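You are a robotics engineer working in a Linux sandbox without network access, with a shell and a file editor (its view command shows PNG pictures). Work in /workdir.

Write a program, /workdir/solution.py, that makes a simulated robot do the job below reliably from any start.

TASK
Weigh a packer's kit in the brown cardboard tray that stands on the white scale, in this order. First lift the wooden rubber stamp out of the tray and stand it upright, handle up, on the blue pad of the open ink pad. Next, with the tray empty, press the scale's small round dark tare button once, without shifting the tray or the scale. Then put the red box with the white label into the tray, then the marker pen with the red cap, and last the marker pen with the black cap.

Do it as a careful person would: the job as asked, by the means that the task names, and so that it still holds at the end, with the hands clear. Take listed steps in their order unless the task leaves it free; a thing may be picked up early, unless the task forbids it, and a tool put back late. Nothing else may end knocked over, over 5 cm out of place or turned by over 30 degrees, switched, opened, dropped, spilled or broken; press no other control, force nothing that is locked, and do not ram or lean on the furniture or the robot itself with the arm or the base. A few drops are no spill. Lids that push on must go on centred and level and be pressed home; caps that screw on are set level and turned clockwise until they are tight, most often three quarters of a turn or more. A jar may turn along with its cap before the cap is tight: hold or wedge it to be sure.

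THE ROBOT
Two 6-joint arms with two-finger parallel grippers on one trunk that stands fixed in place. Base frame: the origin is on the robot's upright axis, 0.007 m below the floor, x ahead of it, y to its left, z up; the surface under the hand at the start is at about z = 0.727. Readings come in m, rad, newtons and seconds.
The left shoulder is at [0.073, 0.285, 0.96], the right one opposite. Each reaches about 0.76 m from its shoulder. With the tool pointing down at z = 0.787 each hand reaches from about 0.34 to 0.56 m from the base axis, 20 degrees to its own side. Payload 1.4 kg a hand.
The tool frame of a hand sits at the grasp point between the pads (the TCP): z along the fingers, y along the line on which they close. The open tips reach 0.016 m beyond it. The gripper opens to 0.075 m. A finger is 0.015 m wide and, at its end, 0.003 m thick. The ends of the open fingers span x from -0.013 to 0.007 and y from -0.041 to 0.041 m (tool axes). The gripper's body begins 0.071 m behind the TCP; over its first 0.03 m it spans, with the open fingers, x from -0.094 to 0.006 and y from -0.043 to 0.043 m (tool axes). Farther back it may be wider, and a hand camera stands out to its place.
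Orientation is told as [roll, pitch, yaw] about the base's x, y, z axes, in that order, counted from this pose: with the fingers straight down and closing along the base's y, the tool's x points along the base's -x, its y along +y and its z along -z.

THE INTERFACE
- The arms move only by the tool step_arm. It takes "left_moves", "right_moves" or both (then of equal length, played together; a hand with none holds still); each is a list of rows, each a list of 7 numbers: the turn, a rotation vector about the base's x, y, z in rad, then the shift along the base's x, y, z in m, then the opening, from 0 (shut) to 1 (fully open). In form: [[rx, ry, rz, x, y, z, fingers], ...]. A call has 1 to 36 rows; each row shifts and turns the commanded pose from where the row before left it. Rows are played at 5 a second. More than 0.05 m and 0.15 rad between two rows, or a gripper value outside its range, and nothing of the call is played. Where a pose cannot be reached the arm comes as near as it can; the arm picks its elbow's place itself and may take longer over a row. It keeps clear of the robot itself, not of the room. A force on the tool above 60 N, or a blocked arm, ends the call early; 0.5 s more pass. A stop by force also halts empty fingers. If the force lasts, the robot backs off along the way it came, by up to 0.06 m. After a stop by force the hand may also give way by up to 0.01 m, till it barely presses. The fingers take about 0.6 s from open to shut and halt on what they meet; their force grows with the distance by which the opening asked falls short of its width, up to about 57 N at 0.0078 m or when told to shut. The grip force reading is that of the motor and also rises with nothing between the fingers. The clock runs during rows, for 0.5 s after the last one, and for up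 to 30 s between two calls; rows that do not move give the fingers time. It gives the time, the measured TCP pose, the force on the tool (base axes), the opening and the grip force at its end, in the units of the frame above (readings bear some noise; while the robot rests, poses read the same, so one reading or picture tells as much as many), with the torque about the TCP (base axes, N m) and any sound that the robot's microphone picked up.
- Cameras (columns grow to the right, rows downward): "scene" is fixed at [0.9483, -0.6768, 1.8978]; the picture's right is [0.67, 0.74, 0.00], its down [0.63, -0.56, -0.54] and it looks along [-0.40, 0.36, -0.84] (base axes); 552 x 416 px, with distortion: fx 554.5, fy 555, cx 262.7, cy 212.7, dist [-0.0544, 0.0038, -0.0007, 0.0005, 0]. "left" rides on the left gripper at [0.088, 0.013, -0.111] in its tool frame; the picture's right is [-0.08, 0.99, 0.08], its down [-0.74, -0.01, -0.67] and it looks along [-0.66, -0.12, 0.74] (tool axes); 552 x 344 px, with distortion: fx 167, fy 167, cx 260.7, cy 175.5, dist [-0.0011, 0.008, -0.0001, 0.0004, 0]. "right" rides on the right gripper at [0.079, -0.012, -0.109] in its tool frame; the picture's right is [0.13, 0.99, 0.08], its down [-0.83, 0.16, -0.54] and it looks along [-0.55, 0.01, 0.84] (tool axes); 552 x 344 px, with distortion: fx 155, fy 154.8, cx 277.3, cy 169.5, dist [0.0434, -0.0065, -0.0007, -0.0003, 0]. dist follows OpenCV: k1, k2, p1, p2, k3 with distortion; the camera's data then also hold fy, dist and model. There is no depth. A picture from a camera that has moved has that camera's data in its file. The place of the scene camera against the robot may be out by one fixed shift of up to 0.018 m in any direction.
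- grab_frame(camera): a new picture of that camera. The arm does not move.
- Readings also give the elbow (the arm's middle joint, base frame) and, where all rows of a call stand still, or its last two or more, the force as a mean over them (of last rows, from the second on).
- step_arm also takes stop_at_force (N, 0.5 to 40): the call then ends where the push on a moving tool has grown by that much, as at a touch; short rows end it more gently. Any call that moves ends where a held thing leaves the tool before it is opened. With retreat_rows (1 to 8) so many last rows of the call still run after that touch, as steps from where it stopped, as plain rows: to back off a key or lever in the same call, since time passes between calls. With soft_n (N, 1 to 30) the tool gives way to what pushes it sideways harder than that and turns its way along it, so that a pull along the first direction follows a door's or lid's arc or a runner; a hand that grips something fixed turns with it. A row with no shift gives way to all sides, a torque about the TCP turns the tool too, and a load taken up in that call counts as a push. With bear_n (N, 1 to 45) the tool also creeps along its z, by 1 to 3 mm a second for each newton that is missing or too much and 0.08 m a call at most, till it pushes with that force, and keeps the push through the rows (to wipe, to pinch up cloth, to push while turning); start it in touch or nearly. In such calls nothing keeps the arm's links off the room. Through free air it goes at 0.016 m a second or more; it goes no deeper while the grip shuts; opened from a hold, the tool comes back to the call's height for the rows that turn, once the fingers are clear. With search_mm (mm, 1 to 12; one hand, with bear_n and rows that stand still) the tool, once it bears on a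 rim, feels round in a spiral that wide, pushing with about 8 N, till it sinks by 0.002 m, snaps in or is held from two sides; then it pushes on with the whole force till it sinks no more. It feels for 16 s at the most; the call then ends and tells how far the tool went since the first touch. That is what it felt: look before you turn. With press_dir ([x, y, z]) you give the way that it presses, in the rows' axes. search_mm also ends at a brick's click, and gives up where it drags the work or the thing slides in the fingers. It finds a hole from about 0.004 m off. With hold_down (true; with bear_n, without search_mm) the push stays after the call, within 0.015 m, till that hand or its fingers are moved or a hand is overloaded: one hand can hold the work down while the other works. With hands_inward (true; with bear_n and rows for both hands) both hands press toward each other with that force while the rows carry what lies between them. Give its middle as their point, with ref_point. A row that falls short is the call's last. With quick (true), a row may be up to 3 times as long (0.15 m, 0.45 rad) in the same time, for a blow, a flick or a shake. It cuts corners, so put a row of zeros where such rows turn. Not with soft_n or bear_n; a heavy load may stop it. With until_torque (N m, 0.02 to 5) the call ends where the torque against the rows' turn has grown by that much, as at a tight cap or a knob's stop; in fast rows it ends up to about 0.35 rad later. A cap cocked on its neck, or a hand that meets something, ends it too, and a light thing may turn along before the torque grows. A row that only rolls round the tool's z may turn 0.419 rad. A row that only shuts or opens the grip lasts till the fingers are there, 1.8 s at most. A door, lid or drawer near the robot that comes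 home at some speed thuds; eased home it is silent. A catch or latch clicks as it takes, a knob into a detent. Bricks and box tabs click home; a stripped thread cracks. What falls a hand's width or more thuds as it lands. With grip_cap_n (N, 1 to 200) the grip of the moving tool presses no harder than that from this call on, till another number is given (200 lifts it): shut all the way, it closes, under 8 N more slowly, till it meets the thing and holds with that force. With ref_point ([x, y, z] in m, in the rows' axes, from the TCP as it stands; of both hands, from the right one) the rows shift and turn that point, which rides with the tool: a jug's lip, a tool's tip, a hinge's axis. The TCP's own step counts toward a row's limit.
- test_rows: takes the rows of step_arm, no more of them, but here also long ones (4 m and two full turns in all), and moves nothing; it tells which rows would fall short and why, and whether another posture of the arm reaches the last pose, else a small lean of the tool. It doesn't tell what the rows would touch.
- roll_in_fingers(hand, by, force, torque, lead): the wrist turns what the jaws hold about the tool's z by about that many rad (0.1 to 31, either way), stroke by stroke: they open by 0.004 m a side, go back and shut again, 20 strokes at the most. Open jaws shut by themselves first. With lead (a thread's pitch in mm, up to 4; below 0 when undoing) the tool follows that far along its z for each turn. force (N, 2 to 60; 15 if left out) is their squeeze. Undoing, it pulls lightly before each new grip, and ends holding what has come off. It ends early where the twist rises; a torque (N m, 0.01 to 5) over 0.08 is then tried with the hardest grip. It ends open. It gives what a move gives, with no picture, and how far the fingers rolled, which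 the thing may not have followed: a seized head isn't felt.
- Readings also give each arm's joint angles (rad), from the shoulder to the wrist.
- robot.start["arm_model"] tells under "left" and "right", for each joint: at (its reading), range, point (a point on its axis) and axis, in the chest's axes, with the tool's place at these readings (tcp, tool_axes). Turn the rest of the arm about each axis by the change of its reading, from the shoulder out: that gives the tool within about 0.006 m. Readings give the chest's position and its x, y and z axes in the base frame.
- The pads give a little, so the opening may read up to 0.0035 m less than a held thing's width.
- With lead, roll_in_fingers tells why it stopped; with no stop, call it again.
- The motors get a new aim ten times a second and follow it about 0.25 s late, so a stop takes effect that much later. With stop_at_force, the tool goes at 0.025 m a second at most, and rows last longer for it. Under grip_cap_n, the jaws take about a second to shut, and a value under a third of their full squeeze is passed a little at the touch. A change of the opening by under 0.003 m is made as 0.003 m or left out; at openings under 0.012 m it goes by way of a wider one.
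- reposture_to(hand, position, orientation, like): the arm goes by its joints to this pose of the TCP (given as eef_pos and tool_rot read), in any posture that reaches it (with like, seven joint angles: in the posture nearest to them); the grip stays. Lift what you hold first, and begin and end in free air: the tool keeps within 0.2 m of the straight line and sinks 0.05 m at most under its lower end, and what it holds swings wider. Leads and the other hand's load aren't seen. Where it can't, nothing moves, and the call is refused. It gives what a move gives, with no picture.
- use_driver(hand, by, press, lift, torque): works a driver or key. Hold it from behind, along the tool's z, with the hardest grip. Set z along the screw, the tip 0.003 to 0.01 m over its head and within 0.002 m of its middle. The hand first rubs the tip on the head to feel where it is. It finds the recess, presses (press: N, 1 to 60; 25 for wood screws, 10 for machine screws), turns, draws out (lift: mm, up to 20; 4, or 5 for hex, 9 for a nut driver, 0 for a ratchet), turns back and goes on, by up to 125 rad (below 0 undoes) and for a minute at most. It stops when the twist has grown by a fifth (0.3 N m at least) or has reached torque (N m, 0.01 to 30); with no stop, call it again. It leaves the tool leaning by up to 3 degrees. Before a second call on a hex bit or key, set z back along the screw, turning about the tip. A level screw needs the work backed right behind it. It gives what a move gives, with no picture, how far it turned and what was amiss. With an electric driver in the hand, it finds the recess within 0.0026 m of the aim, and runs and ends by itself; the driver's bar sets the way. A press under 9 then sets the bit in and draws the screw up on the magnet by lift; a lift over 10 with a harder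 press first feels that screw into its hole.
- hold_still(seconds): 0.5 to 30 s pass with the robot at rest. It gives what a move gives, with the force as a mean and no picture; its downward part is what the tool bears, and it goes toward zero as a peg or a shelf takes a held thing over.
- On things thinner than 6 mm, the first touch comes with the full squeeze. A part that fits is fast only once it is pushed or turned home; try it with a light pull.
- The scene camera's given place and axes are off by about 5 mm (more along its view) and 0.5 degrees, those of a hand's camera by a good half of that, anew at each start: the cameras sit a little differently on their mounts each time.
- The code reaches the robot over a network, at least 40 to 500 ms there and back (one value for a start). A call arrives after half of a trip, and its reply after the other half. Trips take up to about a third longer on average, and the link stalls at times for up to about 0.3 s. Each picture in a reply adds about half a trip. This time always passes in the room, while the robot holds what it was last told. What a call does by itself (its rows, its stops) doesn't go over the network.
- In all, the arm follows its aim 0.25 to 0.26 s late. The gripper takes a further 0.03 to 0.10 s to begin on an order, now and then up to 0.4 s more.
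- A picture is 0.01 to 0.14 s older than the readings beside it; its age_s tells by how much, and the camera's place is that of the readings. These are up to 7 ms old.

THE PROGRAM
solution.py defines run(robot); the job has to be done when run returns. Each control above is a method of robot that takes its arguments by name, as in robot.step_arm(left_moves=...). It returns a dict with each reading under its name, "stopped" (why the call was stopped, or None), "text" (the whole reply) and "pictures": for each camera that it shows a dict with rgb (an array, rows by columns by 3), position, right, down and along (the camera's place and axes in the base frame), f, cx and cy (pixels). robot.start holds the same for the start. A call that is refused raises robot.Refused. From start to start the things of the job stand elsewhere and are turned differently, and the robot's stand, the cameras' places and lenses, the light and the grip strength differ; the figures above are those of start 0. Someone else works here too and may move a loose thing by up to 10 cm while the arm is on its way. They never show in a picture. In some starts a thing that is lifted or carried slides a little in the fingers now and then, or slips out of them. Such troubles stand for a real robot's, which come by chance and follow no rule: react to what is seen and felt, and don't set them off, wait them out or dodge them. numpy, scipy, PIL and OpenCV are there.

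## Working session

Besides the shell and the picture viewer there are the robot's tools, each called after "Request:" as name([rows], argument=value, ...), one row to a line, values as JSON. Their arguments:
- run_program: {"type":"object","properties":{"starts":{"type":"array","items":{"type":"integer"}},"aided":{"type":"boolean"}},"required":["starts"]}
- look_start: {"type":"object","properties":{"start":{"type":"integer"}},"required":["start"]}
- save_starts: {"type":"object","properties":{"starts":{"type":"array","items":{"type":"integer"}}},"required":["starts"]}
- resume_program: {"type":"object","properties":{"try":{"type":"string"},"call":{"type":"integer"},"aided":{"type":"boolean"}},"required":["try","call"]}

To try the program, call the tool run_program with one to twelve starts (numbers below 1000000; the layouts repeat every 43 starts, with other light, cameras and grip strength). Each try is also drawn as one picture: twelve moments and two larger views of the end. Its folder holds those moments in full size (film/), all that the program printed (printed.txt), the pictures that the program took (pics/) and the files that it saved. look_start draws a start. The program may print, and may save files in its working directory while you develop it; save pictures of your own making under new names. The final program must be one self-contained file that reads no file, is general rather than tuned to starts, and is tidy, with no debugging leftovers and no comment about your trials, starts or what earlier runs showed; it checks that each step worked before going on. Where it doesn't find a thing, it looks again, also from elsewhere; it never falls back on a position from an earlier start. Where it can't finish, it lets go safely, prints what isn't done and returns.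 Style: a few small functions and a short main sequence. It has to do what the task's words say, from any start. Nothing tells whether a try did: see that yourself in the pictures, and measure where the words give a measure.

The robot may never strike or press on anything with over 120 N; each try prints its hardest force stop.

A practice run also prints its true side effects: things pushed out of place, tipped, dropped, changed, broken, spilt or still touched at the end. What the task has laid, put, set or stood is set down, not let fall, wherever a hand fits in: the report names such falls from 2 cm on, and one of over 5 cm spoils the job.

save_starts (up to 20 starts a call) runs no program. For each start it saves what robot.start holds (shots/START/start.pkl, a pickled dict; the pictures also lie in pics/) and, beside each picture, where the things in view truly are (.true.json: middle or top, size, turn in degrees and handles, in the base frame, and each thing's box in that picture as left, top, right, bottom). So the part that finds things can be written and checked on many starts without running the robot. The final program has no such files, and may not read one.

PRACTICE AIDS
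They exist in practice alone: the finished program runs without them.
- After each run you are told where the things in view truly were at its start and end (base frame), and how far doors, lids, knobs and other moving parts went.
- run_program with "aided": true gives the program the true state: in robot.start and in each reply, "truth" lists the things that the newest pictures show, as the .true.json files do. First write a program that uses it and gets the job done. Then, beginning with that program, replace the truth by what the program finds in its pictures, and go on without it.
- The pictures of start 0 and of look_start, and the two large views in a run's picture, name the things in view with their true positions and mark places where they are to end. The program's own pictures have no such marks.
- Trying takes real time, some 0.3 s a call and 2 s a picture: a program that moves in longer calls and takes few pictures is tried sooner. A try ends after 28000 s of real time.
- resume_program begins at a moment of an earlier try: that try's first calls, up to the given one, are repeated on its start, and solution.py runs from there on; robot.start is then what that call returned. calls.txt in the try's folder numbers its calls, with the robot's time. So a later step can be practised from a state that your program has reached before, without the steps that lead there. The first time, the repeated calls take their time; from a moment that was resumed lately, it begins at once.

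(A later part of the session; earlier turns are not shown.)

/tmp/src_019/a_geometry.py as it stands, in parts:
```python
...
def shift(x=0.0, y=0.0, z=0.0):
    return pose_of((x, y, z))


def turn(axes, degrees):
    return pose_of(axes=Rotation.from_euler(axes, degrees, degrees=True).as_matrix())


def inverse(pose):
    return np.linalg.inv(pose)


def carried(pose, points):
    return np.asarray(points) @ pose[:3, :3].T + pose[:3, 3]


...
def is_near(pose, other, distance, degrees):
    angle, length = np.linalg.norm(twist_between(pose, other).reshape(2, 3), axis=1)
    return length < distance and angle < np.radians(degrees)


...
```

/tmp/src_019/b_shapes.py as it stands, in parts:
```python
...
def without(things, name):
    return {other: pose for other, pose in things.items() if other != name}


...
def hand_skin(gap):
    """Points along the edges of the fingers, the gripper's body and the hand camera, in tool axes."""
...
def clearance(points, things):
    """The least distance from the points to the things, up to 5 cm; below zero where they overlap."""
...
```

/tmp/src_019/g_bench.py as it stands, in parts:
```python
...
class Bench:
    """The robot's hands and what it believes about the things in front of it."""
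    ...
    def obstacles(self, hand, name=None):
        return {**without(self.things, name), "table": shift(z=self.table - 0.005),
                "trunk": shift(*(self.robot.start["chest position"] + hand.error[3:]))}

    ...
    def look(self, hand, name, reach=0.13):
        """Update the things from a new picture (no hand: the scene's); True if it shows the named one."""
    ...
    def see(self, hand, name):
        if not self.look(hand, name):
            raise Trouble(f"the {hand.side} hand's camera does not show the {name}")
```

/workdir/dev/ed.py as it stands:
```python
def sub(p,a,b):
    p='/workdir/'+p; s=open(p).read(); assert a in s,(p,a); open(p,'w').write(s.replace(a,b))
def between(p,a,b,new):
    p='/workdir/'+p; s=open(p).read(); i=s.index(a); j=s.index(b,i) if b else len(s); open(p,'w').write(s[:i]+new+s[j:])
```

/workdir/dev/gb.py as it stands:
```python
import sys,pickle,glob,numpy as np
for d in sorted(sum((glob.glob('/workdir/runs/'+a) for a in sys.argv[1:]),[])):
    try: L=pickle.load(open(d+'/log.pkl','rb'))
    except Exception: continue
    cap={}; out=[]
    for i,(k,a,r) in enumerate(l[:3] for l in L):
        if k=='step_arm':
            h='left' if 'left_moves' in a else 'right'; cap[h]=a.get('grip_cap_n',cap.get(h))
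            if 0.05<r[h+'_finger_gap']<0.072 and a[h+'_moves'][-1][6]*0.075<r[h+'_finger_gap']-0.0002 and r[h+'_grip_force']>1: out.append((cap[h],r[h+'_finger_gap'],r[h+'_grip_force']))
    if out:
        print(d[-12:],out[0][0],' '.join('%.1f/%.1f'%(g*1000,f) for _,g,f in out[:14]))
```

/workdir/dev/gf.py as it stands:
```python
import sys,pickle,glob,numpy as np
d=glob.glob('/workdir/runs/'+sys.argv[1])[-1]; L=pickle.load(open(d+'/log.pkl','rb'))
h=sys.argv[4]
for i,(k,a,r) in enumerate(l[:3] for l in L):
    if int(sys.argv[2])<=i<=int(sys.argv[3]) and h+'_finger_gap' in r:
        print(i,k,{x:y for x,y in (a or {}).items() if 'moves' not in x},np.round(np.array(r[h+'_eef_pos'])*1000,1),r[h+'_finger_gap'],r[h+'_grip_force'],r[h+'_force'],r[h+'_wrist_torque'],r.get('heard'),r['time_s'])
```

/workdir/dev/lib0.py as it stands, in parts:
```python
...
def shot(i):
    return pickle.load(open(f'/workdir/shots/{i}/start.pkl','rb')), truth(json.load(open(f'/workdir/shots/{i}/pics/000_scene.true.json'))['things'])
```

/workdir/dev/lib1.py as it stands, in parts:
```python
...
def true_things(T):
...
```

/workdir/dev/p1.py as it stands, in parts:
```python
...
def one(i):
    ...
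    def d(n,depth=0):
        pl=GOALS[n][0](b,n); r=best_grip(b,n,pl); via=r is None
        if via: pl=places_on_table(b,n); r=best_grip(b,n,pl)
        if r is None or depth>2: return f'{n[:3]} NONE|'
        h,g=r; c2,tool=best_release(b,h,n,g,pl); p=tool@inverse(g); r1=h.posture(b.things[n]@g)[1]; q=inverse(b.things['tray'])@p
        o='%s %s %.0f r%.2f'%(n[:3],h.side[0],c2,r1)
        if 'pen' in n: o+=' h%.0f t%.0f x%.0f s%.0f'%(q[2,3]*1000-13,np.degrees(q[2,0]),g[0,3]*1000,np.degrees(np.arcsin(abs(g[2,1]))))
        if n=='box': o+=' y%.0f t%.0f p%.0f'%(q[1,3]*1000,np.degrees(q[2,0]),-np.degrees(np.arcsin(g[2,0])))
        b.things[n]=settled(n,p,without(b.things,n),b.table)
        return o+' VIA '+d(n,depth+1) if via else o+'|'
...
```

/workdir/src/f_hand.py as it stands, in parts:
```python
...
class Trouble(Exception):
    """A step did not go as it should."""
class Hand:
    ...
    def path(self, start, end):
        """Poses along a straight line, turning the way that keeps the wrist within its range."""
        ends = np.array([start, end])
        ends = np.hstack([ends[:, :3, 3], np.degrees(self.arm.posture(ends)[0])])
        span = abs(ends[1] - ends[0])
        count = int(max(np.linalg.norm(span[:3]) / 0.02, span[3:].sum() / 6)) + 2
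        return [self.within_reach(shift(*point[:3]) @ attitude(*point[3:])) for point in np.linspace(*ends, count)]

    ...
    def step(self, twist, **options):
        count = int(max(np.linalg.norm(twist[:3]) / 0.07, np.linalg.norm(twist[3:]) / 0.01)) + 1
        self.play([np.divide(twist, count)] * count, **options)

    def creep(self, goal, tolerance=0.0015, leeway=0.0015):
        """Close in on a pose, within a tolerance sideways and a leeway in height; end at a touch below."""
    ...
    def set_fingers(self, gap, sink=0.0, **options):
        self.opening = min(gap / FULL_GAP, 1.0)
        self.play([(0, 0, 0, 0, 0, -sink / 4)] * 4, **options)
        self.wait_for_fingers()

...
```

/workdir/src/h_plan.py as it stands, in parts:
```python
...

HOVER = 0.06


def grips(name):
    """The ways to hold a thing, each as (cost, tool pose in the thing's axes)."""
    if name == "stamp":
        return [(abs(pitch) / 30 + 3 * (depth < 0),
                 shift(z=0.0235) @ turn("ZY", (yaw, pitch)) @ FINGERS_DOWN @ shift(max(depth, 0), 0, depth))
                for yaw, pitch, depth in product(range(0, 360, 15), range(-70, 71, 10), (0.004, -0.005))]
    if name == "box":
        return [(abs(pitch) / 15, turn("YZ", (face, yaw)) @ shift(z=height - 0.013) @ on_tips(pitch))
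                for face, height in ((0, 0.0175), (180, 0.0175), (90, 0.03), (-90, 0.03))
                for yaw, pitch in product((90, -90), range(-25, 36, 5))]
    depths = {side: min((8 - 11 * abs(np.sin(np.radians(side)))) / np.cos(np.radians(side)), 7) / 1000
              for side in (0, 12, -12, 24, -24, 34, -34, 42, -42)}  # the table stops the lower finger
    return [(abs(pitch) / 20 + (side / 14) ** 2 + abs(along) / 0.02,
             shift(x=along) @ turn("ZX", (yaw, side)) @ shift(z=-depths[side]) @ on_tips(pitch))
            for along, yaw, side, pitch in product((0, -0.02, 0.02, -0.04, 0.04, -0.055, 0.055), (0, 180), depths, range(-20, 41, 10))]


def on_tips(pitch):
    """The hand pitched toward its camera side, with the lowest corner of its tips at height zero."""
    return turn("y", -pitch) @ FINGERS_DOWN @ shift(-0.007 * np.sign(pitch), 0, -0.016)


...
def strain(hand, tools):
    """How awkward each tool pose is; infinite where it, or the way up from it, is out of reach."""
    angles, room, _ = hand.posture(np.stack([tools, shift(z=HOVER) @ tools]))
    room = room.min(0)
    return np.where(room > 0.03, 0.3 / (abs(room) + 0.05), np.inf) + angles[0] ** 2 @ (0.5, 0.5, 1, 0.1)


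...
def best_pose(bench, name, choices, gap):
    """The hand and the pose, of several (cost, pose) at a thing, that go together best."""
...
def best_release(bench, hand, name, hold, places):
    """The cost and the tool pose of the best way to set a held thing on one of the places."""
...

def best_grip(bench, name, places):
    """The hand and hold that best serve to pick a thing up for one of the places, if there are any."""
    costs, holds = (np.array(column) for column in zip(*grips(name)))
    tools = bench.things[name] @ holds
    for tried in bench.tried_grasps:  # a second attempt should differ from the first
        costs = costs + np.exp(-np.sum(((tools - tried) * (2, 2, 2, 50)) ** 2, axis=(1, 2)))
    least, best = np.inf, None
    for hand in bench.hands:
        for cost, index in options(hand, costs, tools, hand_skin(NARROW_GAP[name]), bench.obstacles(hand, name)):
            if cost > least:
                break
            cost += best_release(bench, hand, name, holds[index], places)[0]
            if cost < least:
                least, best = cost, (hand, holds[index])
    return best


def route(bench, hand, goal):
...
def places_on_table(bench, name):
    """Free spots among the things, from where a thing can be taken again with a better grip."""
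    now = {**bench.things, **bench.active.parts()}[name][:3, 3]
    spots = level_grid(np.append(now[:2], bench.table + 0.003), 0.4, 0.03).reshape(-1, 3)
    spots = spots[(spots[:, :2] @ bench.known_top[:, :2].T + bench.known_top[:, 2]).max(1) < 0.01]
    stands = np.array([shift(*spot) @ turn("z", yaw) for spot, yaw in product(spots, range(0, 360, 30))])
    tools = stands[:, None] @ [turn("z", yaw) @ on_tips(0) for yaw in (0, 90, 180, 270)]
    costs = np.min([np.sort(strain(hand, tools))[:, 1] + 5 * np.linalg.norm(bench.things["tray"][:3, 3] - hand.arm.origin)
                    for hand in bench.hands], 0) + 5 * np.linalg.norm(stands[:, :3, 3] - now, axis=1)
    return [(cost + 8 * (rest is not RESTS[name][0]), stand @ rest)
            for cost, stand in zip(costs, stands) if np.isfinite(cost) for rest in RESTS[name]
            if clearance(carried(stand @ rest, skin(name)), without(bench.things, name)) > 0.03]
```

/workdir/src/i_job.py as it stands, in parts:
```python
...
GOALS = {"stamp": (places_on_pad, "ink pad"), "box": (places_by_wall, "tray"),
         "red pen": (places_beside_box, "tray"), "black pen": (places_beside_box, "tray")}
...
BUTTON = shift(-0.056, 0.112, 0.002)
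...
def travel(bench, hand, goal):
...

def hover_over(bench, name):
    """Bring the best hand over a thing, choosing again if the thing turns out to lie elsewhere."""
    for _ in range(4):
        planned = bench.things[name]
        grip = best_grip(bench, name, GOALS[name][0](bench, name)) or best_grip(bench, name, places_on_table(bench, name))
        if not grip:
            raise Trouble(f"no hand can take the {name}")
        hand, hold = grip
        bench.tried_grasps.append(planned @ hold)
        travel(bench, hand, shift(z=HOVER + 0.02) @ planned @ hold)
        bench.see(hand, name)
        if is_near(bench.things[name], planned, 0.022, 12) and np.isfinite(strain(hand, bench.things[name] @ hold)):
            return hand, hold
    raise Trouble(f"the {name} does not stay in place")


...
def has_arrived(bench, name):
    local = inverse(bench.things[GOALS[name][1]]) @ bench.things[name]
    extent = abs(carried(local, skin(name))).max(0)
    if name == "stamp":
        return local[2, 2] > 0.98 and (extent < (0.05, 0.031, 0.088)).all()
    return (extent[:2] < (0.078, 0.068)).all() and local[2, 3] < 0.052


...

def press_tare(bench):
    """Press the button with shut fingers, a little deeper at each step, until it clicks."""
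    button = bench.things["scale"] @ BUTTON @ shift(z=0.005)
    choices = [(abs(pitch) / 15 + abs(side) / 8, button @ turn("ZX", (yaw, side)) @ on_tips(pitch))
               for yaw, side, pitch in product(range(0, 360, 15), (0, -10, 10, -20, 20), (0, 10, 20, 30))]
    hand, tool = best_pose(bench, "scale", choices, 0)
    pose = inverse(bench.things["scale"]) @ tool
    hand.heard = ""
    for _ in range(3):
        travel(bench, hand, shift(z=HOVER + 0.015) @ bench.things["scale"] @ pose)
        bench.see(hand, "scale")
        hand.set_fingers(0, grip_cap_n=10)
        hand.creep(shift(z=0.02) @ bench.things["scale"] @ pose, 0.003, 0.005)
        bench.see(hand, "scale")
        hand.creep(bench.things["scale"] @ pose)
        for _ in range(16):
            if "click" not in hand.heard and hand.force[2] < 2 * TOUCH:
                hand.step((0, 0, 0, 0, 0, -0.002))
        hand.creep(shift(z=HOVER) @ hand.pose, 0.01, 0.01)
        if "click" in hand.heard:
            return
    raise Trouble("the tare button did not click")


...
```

```bash
cd /workdir; python dev/gb.py '026*'; grep -n -B8 -A8 "! .*left the tool" runs/026_start15/trace.txt | cut -c1-190; grep -n -A16 "PLAN black" runs/026_start15/trace.txt | head -30 | cut -c1-190; echo; grep -n -A75 "PLAN red" runs/026_start28/trace.txt | grep -v "look.* tray True" | head -60 | cut -c1-170
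```

```text
/026_start15 1.5 69.6/3.2 69.6/3.0 69.4/2.4 69.4/3.0 69.4/3.2 69.4/3.3 69.4/2.8 69.4/3.7 69.4/3.4 69.4/3.0 69.4/3.3 69.4/3.3 69.4/3.2
/026_start16 1.5 69.4/2.6 69.4/1.6 69.4/1.7 69.4/2.1 69.4/2.3 69.4/2.6 69.4/2.5 69.4/2.1
/026_start19 1.5 69.1/1.9 69.1/1.4 69.1/1.4 69.1/1.9 69.1/2.0 69.1/1.6 69.1/1.3 69.1/1.6 69.1/1.7
/026_start28 1.5 69.5/3.1 69.5/3.1 69.5/3.0 69.5/2.7 69.5/2.8 69.5/2.7 69.5/2.5 69.5/2.9 69.5/3.3
/026_start35 1.5 67.5/5.5 67.5/5.8 67.5/5.0 67.5/5.4 67.5/5.6 67.5/5.0 67.5/5.4 67.5/5.3 67.5/5.3 67.5/5.9
/026_start36 1.5 69.0/1.8 69.0/2.0 69.0/1.7 69.0/1.9 69.0/2.7 69.0/2.2 69.0/2.1 69.0/2.1 69.0/2.2 69.0/2.5
20-51   crept [-0.1 0.1 0.1 -0.4 -0.2 0.7] F [-0.5, -0.5, 0.5]
21-   ! 61 {'heard': 'click'}
22-63 PLAN box ('left', '(-0 -3 22|-90 35 180)', array([ -61.,  -11.,  -35., -105.]))
23-65   fingers 0.0749 0.0 F [-1.1, 1.1, -1.3] t 116.3
24-68 look left box True 0/1 box0.98 (233 -139 761|109 0 0) err[-0.3 0.1 1.4 -7.9 6.4 15.0]
25-71 look left box True 0/1 box0.98 (234 -138 761|109 0 0) err[-0.5 -0.4 1.3 -8.3 6.0 14.8]
26-77   crept [-0.2 -0.3 0.1 0.7 -1.0 1.4] F [1.0, -1.6, -0.3]
27-79   fingers 0.0696 3.1 F [-4.1, 6.0, 0.3] t 143.2
28:   ! 81 {'stopped': 'stopped in row 15 (left hand): the held thing left the tool; the commanded pose is now the measured one'}
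29-While bringing the box: stopped in row 15 (left hand): the held thing left the tool; the commanded pose is now the measured one
30-88   fingers 0.0149 0.1 F [0.6, -0.8, -0.7] t 157.4
31-92 look left box True 0/1 box0.98 (267 -106 761|131 -0 0) err[-1.2 -0.4 2.0 -10.6 5.8 15.5]
32-92 PLAN box ('left', '(0 0 21|90 0 -180)', array([-57.,  -1.,   0.,  96.]))
33-94   fingers 0.0749 0.1 F [-1.1, 1.1, -0.4] t 166.1
34-96 look left box True 0/1 tra0.90 red0.75 sca0.62 box0.98 (268 -109 761|132 0 -0) err[-0.7 -1.2 2.3 -8.1 0.5 16.1]
35-99 look left box True 0/1 tra0.15 red0.80 sca0.38 box0.99 (267 -109 761|131 0 -0) err[-0.9 -1.4 2.0 -9.8 0.9 16.0]
36-109   crept [-0.1 0.0 -0.0 -0.7 -0.3 1.1] F [0.4, 0.5, -0.2]
64:184 PLAN black pen ('right', '(-24 11 12|173 -7 -138)', array([ 25.,  43.,  11., 115.]))
65-186   fingers 0.0749 0.1 F [1.5, 0.3, -1.4] t 309.3
66-188 look right black pen True 0/1 bla0.94 sca0.19 (689 11 753|144 -0 0) err[0.3 3.4 -2.2 -10.5 0.4 3.3]
67-194 look right black pen True 0/1 bla0.89 (685 11 753|144 -0 0) err[1.1 4.5 -2.1 -9.1 0.4 3.4]
68-197   crept [0.3 0.0 0.4 1.1 0.9 1.3] F [9.4, 4.8, -3.3]
69-201   fingers 0.0 0.1 F [1.3, 0.3, 1.1] t 332.3
70-While bringing the black pen: the fingers missed the black pen
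71-204   fingers 0.0149 0.2 F [-1.2, -0.7, 1.3] t 336.3
72-209 look right black pen True 0/1 bla0.92 (686 18 753|145 -0 0) err[0.8 4.3 -2.2 -9.7 -2.2 4.9]
73:209 PLAN black pen ('right', '(-24 11 12|173 -7 -138)', array([ 26.,  45.,   9., 115.]))
74-211   fingers 0.0749 0.0 F [2.4, 0.0, -1.9] t 345.1
75-213 look right black pen True 0/1 bla0.95 (689 16 753|146 -0 0) err[1.1 3.4 -1.2 -7.7 -4.5 5.4]
76:213 PLAN black pen None
77:213 PLAN black pen None
78-While bringing the black pen: no hand can take the black pen
79-216   fingers 0.0749 0.0 F [-9.0, -4.7, 1.5] t 352.0
80-222 look right black pen True 0/1 tra0.53 bla0.95 sca0.65 (694 16 753|145 -0 0) err[1.3 3.1 -2.4 -6.0 -3.5 4.8]
81:222 PLAN black pen None
82:222 PLAN black pen None
83-While bringing the black pen: no hand can take the black pen
84-225   fingers 0.0749 0.0 F [9.1, 4.3, -0.3] t 363.5
85-230 look right black pen True 0/1 tra0.79 ink0.19 bla0.95 sca0.68 (693 17 753|144 -0 0) err[1.3 3.2 -2.1 -6.1 -2.0 3.8]
86:230 PLAN black pen None
87:230 PLAN black pen None
88-While bringing the black pen: no hand can take the black pen
89-233   fingers 0.0749 0.1 F [-4.3, -1.6, -1.7] t 373.8
90-238 look right black pen True 0/1 tra0.83 ink0.15 bla0.94 sca0.91 red0.18 (694 16 753|145 -0 0) err[0.8 2.4 -1.7 -10.2 2.9 5.6]
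91:238 PLAN black pen None
92:238 PLAN black pen None
93-While bringing the black pen: no hand can take the black pen

34:87 PLAN red pen ('right', '(19 11 12|-14 15 136)', array([ -2.,  41.,  21., -51.]))
35-   ! 88 {'right hand out of reach, approached as far as the arm can': 'row 24 (row 24: the arm is stretched; short by 0.008 m and 0.017 rad)'}
36-90 look right red pen True 0/1 red0.87 (738 -226 715|145 0 0) err[-0.4 1.2 -0.1 4.2 1.7 -2.0]
37-93 look right red pen True 1/5 1/2 red0.73 (737 -223 715|146 -0 -0) err[-1.7 -0.3 0.3 5.1 1.3 -6.1]
38-96   crept [-0.4 0.3 0.1 -0.1 -1.3 0.6] F [7.0, 0.1, -1.2]
39-101   fingers 0.0 29.9 F [3.4, -0.5, 1.8] t 192.7
40-While bringing the red pen: the fingers missed the red pen
41-104   fingers 0.0148 0.1 F [-6.8, 0.2, 1.4] t 197.3
42-109 look right red pen True 0/1 red0.90 (747 -215 715|144 0 0) err[-0.4 1.9 0.6 1.9 -1.7 -0.5]
43:109 PLAN red pen ('right', '(39 8 13|-12 16 144)', array([  3.,  39.,  11., -50.]))
44-111   fingers 0.0749 0.1 F [-1.2, -1.1, -0.8] t 209.1
45-113 look right red pen True 0/1 red0.84 (745 -216 715|145 0 0) err[-0.2 1.8 0.5 2.4 -1.5 0.5]
46-116 look right red pen True 1/5 0/2 red0.75 (747 -216 715|144 0 -0) err[-0.7 2.0 0.6 1.9 -1.5 1.0]
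47-122   crept [-0.1 0.1 -0.2 -0.7 -0.9 -3.8] F [-9.1, -2.0, 7.9]
48-124   fingers 0.0171 16.2 F [-2.9, -1.8, 7.2] t 234.4
53-137   crept [-0.1 -0.1 -0.0 1.0 0.3 -0.0] F [0.0, 1.0, 1.0]
54-139   fingers 0.0228 0.1 F [-0.4, 0.8, 0.5] t 268.0
55-143 look right red pen False 3/5 8/10 tra0.77 sca0.89 box0.70 red0.35 (582 -8 736|98 0 0) err[-0.8 -1.5 -0.7 1.4 1.2 -4.9]
56-145   fingers 0.0749 0.1 F [-0.2, -1.2, -1.9] t 286.5
57-147 look right red pen True 0/1 tra0.98 sca0.95 box0.78 red0.87 (569 -10 738|96 2 -0) err[-0.9 -1.0 -0.2 2.7 3.9 -4.2]
58-147 PLAN black pen ('left', '(45 -2 11|10 39 -164)', array([-9., 40., 11., 34.]))
59-151   fingers 0.0749 0.0 F [-0.4, -1.2, -0.3] t 306.4
60-153 look left black pen True 0/1 bla0.88 (745 224 715|-156 0 0) err[1.4 1.4 -1.6 2.2 6.8 -1.7]
61-157 look left black pen True 3/5 1/2 bla0.64 (746 224 715|-159 0 0) err[1.4 1.6 -2.6 2.2 5.3 -3.1]
62-166   crept [-0.0 0.5 -0.1 -1.9 -0.7 -1.5] F [1.2, -0.2, 1.7]
63-170   fingers 0.0182 18.0 F [-4.7, -0.1, 5.7] t 342.5
68-184   crept [-0.2 -0.2 0.1 1.7 0.8 1.3] F [-2.6, 1.3, 0.5]
69-186   fingers 0.0232 0.1 F [-6.8, 2.3, 1.8] t 371.5
70-190 look left black pen True 13/15 0/2 tra0.91 sca0.90 box0.67 red0.74 bla0.51 (586 8 743|100 -0 -2) err[1.3 -1.4 -3.4 11.5 6.5 -6.7]
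71-190 PLAN black pen None
72-190 PLAN black pen None
73-While bringing the black pen: no hand can take the black pen
74-193   fingers 0.0384 0.0 F [-2.6, 1.0, -1.3] t 392.1
75-197 look left black pen True 1/15 0/2 tra0.80 sca0.94 box0.75 red0.77 bla0.71 (586 5 748|101 -1 -1) err[1.8 -2.1 -3.1 8.7 3.9 -4.3]
76-197 PLAN black pen None
77-197 PLAN black pen None
78-While bringing the black pen: no hand can take the black pen
79-200   fingers 0.0532 0.1 F [-0.7, -0.4, -1.9] t 411.5
80-205 look left black pen True 3/15 0/2 tra0.86 sca0.95 box0.72 red0.74 bla0.76 (586 7 748|100 0 -2) err[1.9 -1.5 -3.1 9.8 3.2 -4.0]
81-205 PLAN black pen None
82-205 PLAN black pen None
83-While bringing the black pen: no hand can take the black pen
84-208   fingers 0.0684 0.1 F [4.9, -1.6, 2.2] t 431.3
85-215 look left black pen False 4/15 6/9 tra0.94 sca0.91 (586 7 748|100 0 -2) err[2.0 -0.4 -3.6 17.5 5.4 2.4]
86-219 look right black pen True 0/1 tra0.98 sca0.95 box0.82 red0.65 bla0.94 (585 -3 738|101 1 1) err[-0.8 -1.0 -2.2 4.0 0.1 -3.9]
87-222 look None stamp True 2/5 0/4 tra0.90 ink0.84 sca0.94 sta0.57 box0.90 red0.42 bla0.68 (476 184 759|-45 -0 0) None
88-223 look None box True 0/1 tra0.90 ink0.86 sca0.95 sta0.57 box0.91 red0.39 bla0.69 (521 -16 745|-170 0 0) None
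89-224 look None red pen False 3/5 0/10 tra0.90 ink0.86 sca0.95 sta0.57 box0.91 red0.40 bla0.63 (567 -11 736|98 2 -0) None
90-225 look None black pen True 0/15 0/2 tra0.90 ink0.84 sca0.94 sta0.58 box0.91 red0.39 bla0.67 (583 -4 738|99 1 1) None
91-Done.
92-calls 225 robot time 483.0 cpu 125
```

```bash
cd /workdir; python dev/gf.py 026_start15 193 201 right;  python dev/gf.py 026_start28 94 101 right; cd dev; cat > r1.py <<'E'
from lib1 import *
import types
s,T=shot(15); b=Bench(types.SimpleNamespace(start=s)); h=b.hands[1]; table=0.727+0.012
print('max distance of the grip point from the swivel axis, rows: side, cols: pen angle to the arm')
angs=range(0,91,15); print(list(angs))
for side in (0,12,24,30,34,42):
    d=min((8-11*np.sin(np.radians(side)))/np.cos(np.radians(side)),7)/1000; row=[]
    for ang in angs:
        best=(0,)
        for yaw,sg,pitch in product((0,180),(1,-1),range(-40,56,5)):
            hold=turn('ZX',(yaw,sg*side))@shift(z=-d)@on_tips(pitch)
            pts=carried(hold,hand_skin(.028)); far=hand_skin(.028)[:,2]<-.03
            if pts[far,2].min()<-0.009+0.002: continue
            D=np.arange(.55,.76,.002)
            tools=np.array([shift(h.arm.origin[0]+x,h.arm.origin[1],table+.009)@turn('z',ang)@hold for x in D])
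            ok=np.isfinite(strain(h,tools))
            if ok.any(): best=max(best,(round(D[ok].max()*1000),pitch))
        row.append('%d/%d'%best)
    print(side,*row)
for i in range(43):
    s,T=shot(i); o=[]
    for n in ('red pen','black pen'):
        c=np.array(T[n]['centre']); ds=[(np.linalg.norm((c-hh.arm.origin)[:2]),abs((T[n]['yaw']-np.degrees(np.arctan2(*(c-hh.arm.origin)[1::-1]))+90)%180-90)) for hh in b.hands]
        if min(ds)[0]>.65: print(i,n,['%.0f@%.0f'%(a*1000,g) for a,g in ds])
E
python r1.py
```

```text
193 step_arm {} [711.1 -13.5 793. ] 0.0418 0.1 [4.3, 2.3, 0.4] [-0.02, -0.03, -0.01] None 323.2
195 step_arm {} [706.8 -14.5 776.1] 0.0418 0.1 [9.1, 4.4, -3.1] [-0.01, 0.04, 0.05] None 324.8
196 step_arm {} [706.8 -10.7 773.8] 0.0418 0.1 [6.5, 2.3, -1.2] [-0.02, 0.04, 0.05] None 325.9
197 step_arm {} [705.7 -13.5 769. ] 0.0418 0.0 [9.4, 4.8, -3.3] [-0.04, 0.08, 0.07] None 327.0
198 step_arm {} [706.6 -14.  770. ] 0.0418 0.0 [-6.2, -3.2, 2.1] [0.0, 0.02, -0.01] None 328.0
199 step_arm {'grip_cap_n': 20} [709.5 -12.6 769.2] 0.012 0.1 [8.0, 3.2, -1.6] [-0.1, 0.05, 0.0] None 330.1
200 hold_still {'seconds': 0.5} [708.8 -13.3 767.2] 0.0 0.2 [1.1, -0.2, 0.6] [-0.05, 0.05, 0.0] None 331.2
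201 hold_still {'seconds': 0.5} [708.9 -13.4 767.2] 0.0 0.1 [1.3, 0.3, 1.1] [-0.04, 0.03, -0.03] None 332.3
94 step_arm {} [ 710.3 -222.7  748.4] 0.0414 0.1 [-5.2, 0.6, 1.8] [-0.09, -0.01, -0.02] None 183.7
95 step_arm {} [ 712.9 -224.2  744.4] 0.0414 0.2 [-8.3, -0.5, 1.7] [-0.05, -0.02, 0.0] None 184.9
96 step_arm {} [ 710.3 -222.2  742.1] 0.0414 0.2 [7.0, 0.1, -1.2] [-0.12, 0.11, 0.0] None 186.1
97 step_arm {} [ 709.8 -221.5  742.9] 0.0414 0.0 [4.2, 0.5, -0.5] [-0.05, 0.02, -0.02] None 187.3
98 step_arm {} [ 711.  -222.2  743.2] 0.0414 0.0 [1.4, 0.1, 1.0] [-0.04, 0.04, -0.02] None 188.5
99 step_arm {'grip_cap_n': 20} [ 713.1 -221.3  737. ] 0.0141 2.5 [0.3, 0.1, 1.3] [-0.04, 0.12, 0.05] None 190.2
100 hold_still {'seconds': 0.5} [ 715.3 -220.2  738.9] 0.0 30.0 [3.3, -0.7, 0.8] [0.06, 0.02, -0.01] None 191.5
101 hold_still {'seconds': 0.5} [ 715.3 -220.2  738.9] 0.0 29.9 [3.4, -0.5, 1.8] [0.09, -0.01, 0.02] None 192.7
max distance of the grip point from the swivel axis, rows: side, cols: pen angle to the arm
[0, 15, 30, 45, 60, 75, 90]Traceback (most recent call last):
  File "/workdir/dev/r1.py", line 18, in <module>
    row.append('%d/%d'%best)
               ~~~~~~~^~~~~
TypeError: not enough arguments for format string
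```

```bash
cd /workdir/dev; export OMP_NUM_THREADS=1 OPENBLAS_NUM_THREADS=1; sed -i 's/best=(0,)/best=(0,0)/' r1.py; python r1.py
```

```text
max distance of the grip point from the swivel axis, rows: side, cols: pen angle to the arm
[0, 15, 30, 45, 60, 75, 90]
0 674/45 668/45 654/45 628/45 600/-35 550/-30 0/0
12 652/40 660/40 660/40 650/40 636/-30 598/40 576/15
24 650/40 672/40 684/40 684/40 672/40 648/40 630/20
30 628/35 658/35 678/35 688/35 690/-25 672/35 656/20
34 626/35 660/35 684/35 698/35 700/-20 688/35 674/15
42 624/35 666/35 698/35 716/35 724/35 716/35 706/15
0 black pen ['717@41', '657@87']
4 black pen ['659@33', '746@83']
13 black pen ['650@87', '774@38']
15 black pen ['699@10', '703@61']
19 black pen ['650@39', '737@12']
22 black pen ['658@67', '751@63']
28 red pen ['854@4', '677@40']
28 black pen ['682@32', '855@13']
30 red pen ['898@67', '718@25']
33 black pen ['677@25', '656@79']
34 black pen ['678@90', '714@39']
35 red pen ['952@88', '734@53']
36 black pen ['708@47', '720@83']
39 black pen ['657@3', '882@40']
```

```bash
cd /workdir; python - <<'E'
import sys; sys.path.insert(0,'dev')
from ed import *
between('src/h_plan.py','    depths = {side','def on_tips','''    depths = {side: min((8 - 11 * abs(np.sin(np.radians(side)))) / np.cos(np.radians(side)), 7) / 1000
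              for side in range(-42, 43, 6)}  # the table stops the lower finger
    return [(abs(pitch) / 20 + abs(side / 16) ** 3 + abs(along) / 20,
             shift(x=along / 1000) @ turn("ZX", (yaw, side)) @ shift(z=-depths[side]) @ on_tips(pitch))
            for along, yaw, side, pitch in product((0, -20, 20, -40, 40, -55, 55), (0, 180), depths,
                                                   (-30, -20, -10, 0, 10, 20, 30, 35, 40, 44))]


''')
between('src/h_plan.py','def best_grip','    costs, holds','''def best_grip(bench, name, places):
    """The hand and hold that best serve to pick a thing up for one of the places."""
''')
sub('src/h_plan.py','''                least, best = cost, (hand, holds[index])
    return best''','''                least, best = cost, (hand, holds[index])
    if not best:
        raise Trouble(f"no hand can take the {name}")
    return best''')
sub('src/h_plan.py','return [(cost + 8 * (rest','return [(DETOUR + cost + 8 * (rest')
sub('src/h_plan.py','HOVER = 0.06\n','HOVER = 0.06\nDETOUR = 4  # the cost of setting a thing down on the way\n')
between('src/i_job.py','        grip = best_grip','        bench.tried','''        hand, hold = best_grip(bench, name, GOALS[name][0](bench, name) + places_on_table(bench, name))
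''')
sub('src/i_job.py','''    return (extent[:2] < (0.078, 0.068)).all() and local[2, 3] < 0.052''','''    outermost = abs(local[:2, 3]) if extent[2] < 0.04 else extent[:2]  # what lies below the rim cannot stick out
    return (outermost < (0.078, 0.068)).all() and 0 < local[2, 3] < 0.052''')
between('dev/p1.py',"        pl=GOALS","        h,g=r","""        pl=GOALS[n][0](b,n); tb=places_on_table(b,n)
        try: r=best_grip(b,n,pl+tb)
        except Trouble: r=None
        if r is None or depth>2: return f'{n[:3]} NONE|'
        via=np.isinf(best_release(b,r[0],n,r[1],pl)[0])
        if via: pl=tb
""")
E
cd dev; export OMP_NUM_THREADS=1 OPENBLAS_NUM_THREADS=1; time python p1.py 0 43 > /tmp/p1.txt; sed 's/sta [lr].*\] box[^|]*|//' /tmp/p1.txt | grep -E "VIA|NONE|s3|s4|r0.0|h2[4-9]|h3"; grep -c VIA /tmp/p1.txt; awk '{printf "%s ",$NF}' /tmp/p1.txt
```

```text
0  red r 2 r0.24 h12 t0 x0 s12| bla r 4 r0.11 h18 t0 x-1 s30| 9s
13  red r 4 r0.20 h15 t0 x2 s6| bla l 5 r0.13 h21 t-0 x1 s30| 8s
15  red r 2 r0.87 h12 t0 x1 s6| bla r 13 r0.04 h33 t16 x0 s42| 9s
19  red r 4 r0.41 h15 t-0 x3 s6| bla l 6 r0.09 h18 t-0 x-34 s18| 10s
34  red r 3 r0.15 h12 t0 x23 s18| bla r 5 r0.08 h18 t-0 x-45 s24| 12s
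35  red r 5 r0.07 h12 t-8 x-45 s36| bla l 5 r0.10 h18 t0 x20 s24| 9s
36  red r 2 r0.18 h9 t-0 x1 s12| bla l 5 r0.07 h21 t-0 x-45 s24| 11s
0
9s 14s 15s 12s 9s 11s 9s 8s 9s 14s 12s 27s 9s 8s 9s 9s 20s 9s 15s 10s 8s 10s 8s 9s 9s 14s 14s 6s 4s 11s 5s 10s 9s 7s 12s 9s 11s 10s 21s 9s 11s 13s 12s 
real	3m55.049s
user	7m44.223s
sys	0m0.450s
```

```bash
cd /workdir/dev; export OMP_NUM_THREADS=1 OPENBLAS_NUM_THREADS=1; cat > r2.py <<'E'
from lib1 import *
import types,time
s,T=shot(15); b=Bench(types.SimpleNamespace(start=s)); b.things=true_things(T); b.table=T['box']['foot_top_z'][0]
b.things['tray']=b.things['scale'].copy(); b.known_top=ConvexHull([p[:2,3] for p in b.things.values()]).equations
n='black pen'; b.things[n][2,3]=b.table+.009
t=time.time(); tb=places_on_table(b,n); print(len(tb),min(c for c,_ in tb),time.time()-t)
t=time.time(); costs,holds=(np.array(c) for c in zip(*grips(n))); tools=b.things[n]@holds; print(time.time()-t)
for h in b.hands:
    st=strain(h,tools)
    for i in np.argsort(costs+st)[:8]:
        g=holds[i]; print(h.side,'%.1f %.1f'%(costs[i],st[i]),(g[:3,3]*1000).round(),Rotation.from_matrix(g[:3,:3]).as_euler('XYZ',degrees=True).round(),'%.4f'%clearance(carried(tools[i],hand_skin(.028)),b.obstacles(h,n)),best_release(b,h,n,g,tb)[0],{k:round(clearance(carried(tools[i],hand_skin(.028)),{k:v}),3) for k,v in b.obstacles(h,n).items() if k in('tray','scale','table')})
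E
python r2.py
```

```text
152 8.890000033056449 0.5775439739227295
0.06732654571533203
left 4.3 1.7 [46.  1.  9.] [174. -44.   0.] -0.0029 10.003046582834855 {'tray': np.float64(-0.001), 'scale': np.float64(-0.003), 'table': np.float64(0.005)}
left 4.6 1.5 [46.  2. 10.] [168. -44.   0.] -0.0028 10.113945279539722 {'tray': np.float64(-0.001), 'scale': np.float64(-0.003), 'table': np.float64(0.004)}
left 5.0 1.1 [61.  1.  9.] [174. -44.   0.] -0.0029 9.997333657497242 {'tray': np.float64(-0.001), 'scale': np.float64(-0.003), 'table': np.float64(0.005)}
left 4.2 2.0 [46. -0.  9.] [180. -44.   0.] -0.0027 9.917078382300664 {'tray': np.float64(-0.001), 'scale': np.float64(-0.003), 'table': np.float64(0.006)}
left 5.0 1.2 [61. -0.  9.] [180. -44.   0.] -0.0027 9.940107227351476 {'tray': np.float64(-0.001), 'scale': np.float64(-0.003), 'table': np.float64(0.006)}
left 5.0 1.4 [61. -1.  9.] [-174.  -44.    0.] -0.0028 9.902012138871836 {'tray': np.float64(-0.001), 'scale': np.float64(-0.003), 'table': np.float64(0.005)}
left 5.4 1.1 [61.  2. 10.] [168. -44.   0.] -0.0028 10.079742946342357 {'tray': np.float64(-0.001), 'scale': np.float64(-0.003), 'table': np.float64(0.004)}
left 4.8 1.7 [60.  1. 10.] [174. -40.   0.] -0.0029 9.958737197759087 {'tray': np.float64(-0.001), 'scale': np.float64(-0.003), 'table': np.float64(0.005)}
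right 10.8 2.4 [46.  7. 12.] [150. -44.   0.] -0.0033 inf {'tray': np.float64(-0.001), 'scale': np.float64(-0.003), 'table': np.float64(-0.003)}
right 9.8 3.5 [26.  7. 12.] [150. -44.   0.] -0.0033 inf {'tray': np.float64(-0.001), 'scale': np.float64(-0.003), 'table': np.float64(-0.003)}
right 10.6 2.7 [45.  7. 12.] [150. -40.   0.] -0.0024 9.969932137688065 {'tray': np.float64(-0.001), 'scale': np.float64(-0.002), 'table': np.float64(0.002)}
right 10.3 3.0 [54.  7. 13.] [150. -20. 180.] -0.0025 10.221985087054861 {'tray': np.float64(-0.001), 'scale': np.float64(-0.002), 'table': np.float64(0.003)}
right 11.3 2.2 [60.  7. 12.] [150. -40.   0.] -0.0024 9.978316112169535 {'tray': np.float64(-0.001), 'scale': np.float64(-0.002), 'table': np.float64(0.002)}
right 11.5 2.1 [61.  7. 12.] [150. -44.   0.] -0.0033 inf {'tray': np.float64(-0.001), 'scale': np.float64(-0.003), 'table': np.float64(-0.003)}
right 11.1 2.6 [58.  7. 12.] [150. -35.   0.] -0.0025 9.91014287440755 {'tray': np.float64(-0.001), 'scale': np.float64(-0.002), 'table': np.float64(0.002)}
right 10.8 3.0 [57.  7. 13.] [ 150.  -30. -180.] -0.0025 10.445645701508464 {'tray': np.float64(-0.001), 'scale': np.float64(-0.002), 'table': np.float64(0.0)}
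```

```bash
cd /workdir; python - <<'E'
import sys; sys.path.insert(0,'dev')
from ed import *
sub('src/h_plan.py','for side in range(-42, 43, 6)}','for side in np.linspace(-33, 33, 13)}')
sub('src/h_plan.py','''    if not best:
        raise Trouble(f"no hand can take the {name}")
    return best''','''    return best''')
sub('src/h_plan.py','for one of the places."""\n    costs, holds','for one of the places, if there are any."""\n    costs, holds')
sub('src/i_job.py','''        hand, hold = best_grip(bench, name, GOALS[name][0](bench, name) + places_on_table(bench, name))
''','''        grip = best_grip(bench, name, GOALS[name][0](bench, name) + places_on_table(bench, name))
        if not grip:
            if "pen" in name and planned[2, 3] < bench.table + 0.015:
                rake_in(bench, name)
            raise Trouble(f"no hand could take the {name} where it lay")
        hand, hold = grip
''')
sub('src/i_job.py','''def hover_over(''','''def point_at(bench, name, choices):
    """Bring shut fingertips to the best of several (cost, pose in a thing's axes); gives the hand."""
    hand, tool = best_pose(bench, name, [(cost, bench.things[name] @ pose) for cost, pose in choices], 0)
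    pose = inverse(bench.things[name]) @ tool
    travel(bench, hand, shift(z=HOVER + 0.015) @ tool)
    bench.see(hand, name)
    if not is_near(bench.things[name] @ pose, tool, 0.03, 15):
        raise Trouble(f"the {name} has moved")
    hand.set_fingers(0, grip_cap_n=10)
    hand.creep(shift(z=0.02) @ bench.things[name] @ pose, 0.003, 0.005)
    bench.look(hand, name)
    hand.creep(bench.things[name] @ pose)
    return hand


def rake_in(bench, name):
    """Reach over a pen that lies too far off for a grip, and draw it nearer."""
    hand = point_at(bench, name, [
        ((abs(along) + abs(side) + abs(pitch)) / 20,
         turn("z", yaw) @ shift(along / 1000, np.sign(side) * 0.02, 0.002) @ turn("x", side) @ on_tips(pitch))
        for along, yaw, side, pitch in product(range(-50, 51, 25), (0, 180), (38, -38, 44, -44, 50, -50, 55, -55),
                                               range(-20, 31, 10))])
    across = bench.things[name][:3, 1]
    stroke = -0.01 * across * np.sign(across @ hand.pose[:3, 2])
    for _ in range(6):
        if clearance(carried(shift(*stroke) @ hand.pose, hand_skin(0)), without(bench.things, name)) > 0.005:
            hand.step((0, 0, 0, *stroke))


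def hover_over(''')
between('src/i_job.py','def press_tare','        for _ in range(16)','''def press_tare(bench):
    """Press the button with shut fingers, a little deeper at each step, until it clicks."""
    choices = [(abs(pitch) / 15 + abs(side) / 8, BUTTON @ shift(z=0.005) @ turn("ZX", (yaw, side)) @ on_tips(pitch))
               for yaw, side, pitch in product(range(0, 360, 15), (0, -10, 10, -20, 20), (0, 10, 20, 30))]
    for _ in range(3):
        hand = point_at(bench, "scale", choices)
''')
sub('src/i_job.py','''    hand.set_fingers(0, grip_cap_n=10)
''','''    hand.set_fingers(0, grip_cap_n=10)
    hand.heard = ""
''')
E
dev/build.sh; grep -n -A22 "^def press_tare" src/i_job.py
```

```text
223:def press_tare(bench):
224-    """Press the button with shut fingers, a little deeper at each step, until it clicks."""
225-    choices = [(abs(pitch) / 15 + abs(side) / 8, BUTTON @ shift(z=0.005) @ turn("ZX", (yaw, side)) @ on_tips(pitch))
226-               for yaw, side, pitch in product(range(0, 360, 15), (0, -10, 10, -20, 20), (0, 10, 20, 30))]
227-    for _ in range(3):
228-        hand = point_at(bench, "scale", choices)
229-        for _ in range(16):
230-            if "click" not in hand.heard and hand.force[2] < 2 * TOUCH:
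231-                hand.step((0, 0, 0, 0, 0, -0.002))
232-        hand.creep(shift(z=HOVER) @ hand.pose, 0.01, 0.01)
233-        if "click" in hand.heard:
234-            return
235-    raise Trouble("the tare button did not click")
236-
237-
238-def check_all(bench):
239-    """With the hands clear, see that each thing is still in its place."""
240-    for name in GOALS:
241-        park(bench, *bench.hands)
242-        if bench.look(None, name) and not has_arrived(bench, name):
243-            if look_from_above(bench, name) and not has_arrived(bench, name):
244-                bring(bench, name)
245-
```

Request:
run_program(starts=[15,58,28,35])

```text
start 15: the program ran to its end; ended at 351 s after 204 calls; force stops 0; side effects: none; picture: runs/027_start15/film.png
truly, at the start (base frame, m): rubber stamp middle [0.477, 0.029, 0.788], turned 49.0 degrees; ink pad top [0.53, 0.242, 0.741], turned -10.0 degrees; packing scale tare button middle [0.356, 0.06, 0.746], slid to -0.0 (shut 0.0, open 0.002); sealed box of zip bags middle [0.239, -0.147, 0.745], turned 109.0 degrees; packing tray middle [0.477, 0.029, 0.77], turned 49.0 degrees; marker pen middle [0.554, -0.253, 0.736], turned 65.0 degrees; marker pen middle [0.694, 0.005, 0.736], turned 145.0 degrees; packing scale middle [0.457, 0.046, 0.736], turned -131.0 degrees; ink pad middle [0.536, 0.278, 0.735], turned -10.0 degrees; wooden bench dog middle [0.271, -0.492, 0.75], turned 49.0 degrees
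truly, at the end (base frame, m): rubber stamp middle [0.532, 0.241, 0.78], turned -11.0 degrees; ink pad top [0.53, 0.242, 0.741], turned -10.0 degrees; packing scale tare button middle [0.356, 0.06, 0.746], slid to -0.0 (shut 0.0, open 0.002); sealed box of zip bags middle [0.463, 0.042, 0.767], turned -41.0 degrees; packing tray middle [0.474, 0.031, 0.77], turned 49.0 degrees; marker pen middle [0.509, 0.005, 0.758], turned 49.0 degrees; marker pen middle [0.694, 0.005, 0.736], turned 145.0 degrees; wooden bench dog middle [0.271, -0.492, 0.75], turned 49.0 degrees; empty zip bag middle [0.335, -0.555, 0.731]; empty zip bag middle [0.341, -0.558, 0.733]; empty zip bag middle [0.348, -0.553, 0.732]; empty zip bag middle [0.351, -0.562, 0.735]; cotton swab middle [0.318, -0.647, 0.772], turned 179.0 degrees; empty zip bag middle [0.369, -0.56, 0.732]; lopsided swab middle [0.273, -0.664, 0.784], turned 50.0 degrees; empty zip bag middle [0.367, -0.568, 0.734]
truly, parts that move: packing scale tare button slides from 0 (shut) to 2 (open) mm: -0 at the start, -0 to 0.8 on the way, -0 at the end
While bringing the black pen: no hand reaches the black pen
While bringing the black pen: no hand reaches the black pen
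While bringing the black pen: no hand reaches the black pen
While bringing the black pen: no hand reaches the black pen
While bringing the black pen: no hand reaches the black pen
While bringing the black pen: no hand reaches the black pen
While bringing the black pen: no hand reaches the black pen
Giving up: the black pen has not got to the tray
Not done: put the black pen into the tray; check the result
calls 204 robot time 350.7 cpu 58

start 58: the program ran to its end; ended at 357 s after 197 calls; force stops 0; side effects: none; picture: runs/027_start58/film.png
truly, at the start (base frame, m): rubber stamp middle [0.477, 0.029, 0.788], turned 49.0 degrees; ink pad top [0.53, 0.242, 0.741], turned -10.0 degrees; packing scale tare button middle [0.356, 0.06, 0.746], slid to -0.0 (shut 0.0, open 0.002); sealed box of zip bags middle [0.239, -0.147, 0.745], turned 109.0 degrees; packing tray middle [0.477, 0.029, 0.77], turned 49.0 degrees; marker pen middle [0.554, -0.253, 0.736], turned 65.0 degrees; marker pen middle [0.694, 0.005, 0.736], turned 145.0 degrees; packing scale middle [0.457, 0.046, 0.736], turned -131.0 degrees; ink pad middle [0.536, 0.278, 0.735], turned -10.0 degrees; wooden bench dog middle [0.271, -0.492, 0.75], turned 49.0 degrees
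truly, at the end (base frame, m): rubber stamp middle [0.534, 0.239, 0.78], turned -12.0 degrees; ink pad top [0.53, 0.242, 0.741], turned -10.0 degrees; packing scale tare button middle [0.356, 0.06, 0.746], slid to -0.0 (shut 0.0, open 0.002); sealed box of zip bags middle [0.464, 0.04, 0.767], turned -41.0 degrees; packing tray middle [0.477, 0.029, 0.77], turned 49.0 degrees; marker pen middle [0.51, 0.001, 0.758], turned 49.0 degrees; marker pen middle [0.694, 0.005, 0.736], turned 145.0 degrees; wooden bench dog middle [0.271, -0.492, 0.75], turned 49.0 degrees; empty zip bag middle [0.335, -0.555, 0.731]; empty zip bag middle [0.341, -0.558, 0.733]; empty zip bag middle [0.348, -0.553, 0.732]; empty zip bag middle [0.351, -0.562, 0.735]; lopsided swab middle [0.273, -0.664, 0.784], turned 50.0 degrees; cotton swab middle [0.242, -0.66, 0.785], turned -145.0 degrees; cotton swab middle [0.318, -0.647, 0.772], turned 179.0 degrees; empty zip bag middle [0.369, -0.56, 0.732]
truly, parts that move: packing scale tare button slides from 0 (shut) to 2 (open) mm: -0 at the start, -0 to 0.9 on the way, -0 at the end
While bringing the black pen: no hand reaches the black pen
While bringing the black pen: no hand reaches the black pen
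While bringing the black pen: no hand reaches the black pen
While bringing the black pen: no hand reaches the black pen
While bringing the black pen: no hand reaches the black pen
While bringing the black pen: no hand reaches the black pen
While bringing the black pen: no hand reaches the black pen
Giving up: the black pen has not got to the tray
Not done: put the black pen into the tray; check the result
calls 197 robot time 356.9 cpu 52

start 28: the program ran to its end; ended at 396 s after 180 calls; force stops 0; side effects: none; picture: runs/027_start28/film.png
truly, at the start (base frame, m): rubber stamp middle [0.535, -0.018, 0.773], turned 98.0 degrees; ink pad top [0.464, 0.18, 0.726], turned -42.0 degrees; packing scale tare button middle [0.432, -0.088, 0.731], slid to -0.0 (shut 0.0, open 0.002); sealed box of zip bags middle [0.406, -0.207, 0.729], turned -136.0 degrees; packing tray middle [0.535, -0.018, 0.755], turned 98.0 degrees; marker pen middle [0.733, -0.226, 0.721], turned 146.0 degrees; marker pen middle [0.738, 0.221, 0.721], turned -155.0 degrees; ink pad middle [0.488, 0.207, 0.72], turned -42.0 degrees; packing scale middle [0.509, -0.021, 0.721], turned -82.0 degrees
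truly, at the end (base frame, m): rubber stamp middle [0.468, 0.178, 0.765], turned 139.0 degrees; ink pad top [0.464, 0.18, 0.726], turned -42.0 degrees; packing scale tare button middle [0.432, -0.088, 0.731], slid to -0.0 (shut 0.0, open 0.002); sealed box of zip bags middle [0.517, -0.014, 0.751], turned -173.0 degrees; packing tray middle [0.537, -0.013, 0.755], turned 99.0 degrees; marker pen middle [0.579, -0.007, 0.742], turned -83.0 degrees; marker pen middle [0.56, -0.005, 0.744], turned 95.0 degrees; ink pad middle [0.488, 0.207, 0.72], turned -42.0 degrees; wooden bench dog middle [0.641, -0.601, 0.735], turned 89.0 degrees
truly, parts that move: packing scale tare button slides from 0 (shut) to 2 (open) mm: -0 at the start, -0 to 1.4 on the way, -0 at the end
Done.
calls 180 robot time 388.4 cpu 93

start 35: the program ran to its end; ended at 391 s after 193 calls; force stops 0; side effects: marker pen was let fall 2 cm into its place; picture: runs/027_start35/film.png
truly, at the start (base frame, m): rubber stamp middle [0.55, -0.045, 0.778], turned 82.0 degrees; ink pad top [0.401, 0.211, 0.731], turned -111.0 degrees; packing scale tare button middle [0.431, -0.083, 0.736], slid to -0.0 (shut 0.0, open 0.002); sealed box of zip bags middle [0.393, -0.266, 0.734], turned -20.0 degrees; packing tray middle [0.55, -0.045, 0.76], turned 82.0 degrees; marker pen middle [0.794, -0.307, 0.726], turned 52.0 degrees; marker pen middle [0.669, 0.193, 0.726], turned 75.0 degrees; ink pad middle [0.435, 0.198, 0.725], turned -111.0 degrees; packing scale middle [0.524, -0.041, 0.726], turned -98.0 degrees
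truly, at the end (base frame, m): rubber stamp middle [0.408, 0.207, 0.77], turned 68.0 degrees; ink pad top [0.401, 0.211, 0.731], turned -111.0 degrees; packing scale tare button middle [0.431, -0.083, 0.736], slid to -0.0 (shut 0.0, open 0.002); sealed box of zip bags middle [0.531, -0.035, 0.756], turned -7.0 degrees; packing tray middle [0.546, -0.037, 0.76], turned 84.0 degrees; marker pen middle [0.577, -0.037, 0.748], turned 83.0 degrees; marker pen middle [0.6, -0.042, 0.747], turned 85.0 degrees; ink pad middle [0.435, 0.198, 0.725], turned -111.0 degrees; wooden bench dog middle [0.599, -0.612, 0.74], turned 88.0 degrees
truly, parts that move: packing scale tare button slides from 0 (shut) to 2 (open) mm: -0 at the start, -0 to 1 on the way, -0 at the end
While bringing the red pen: no hand reaches the red pen
While bringing the red pen: no hand reaches the red pen
Done.
calls 193 robot time 385.9 cpu 70
```

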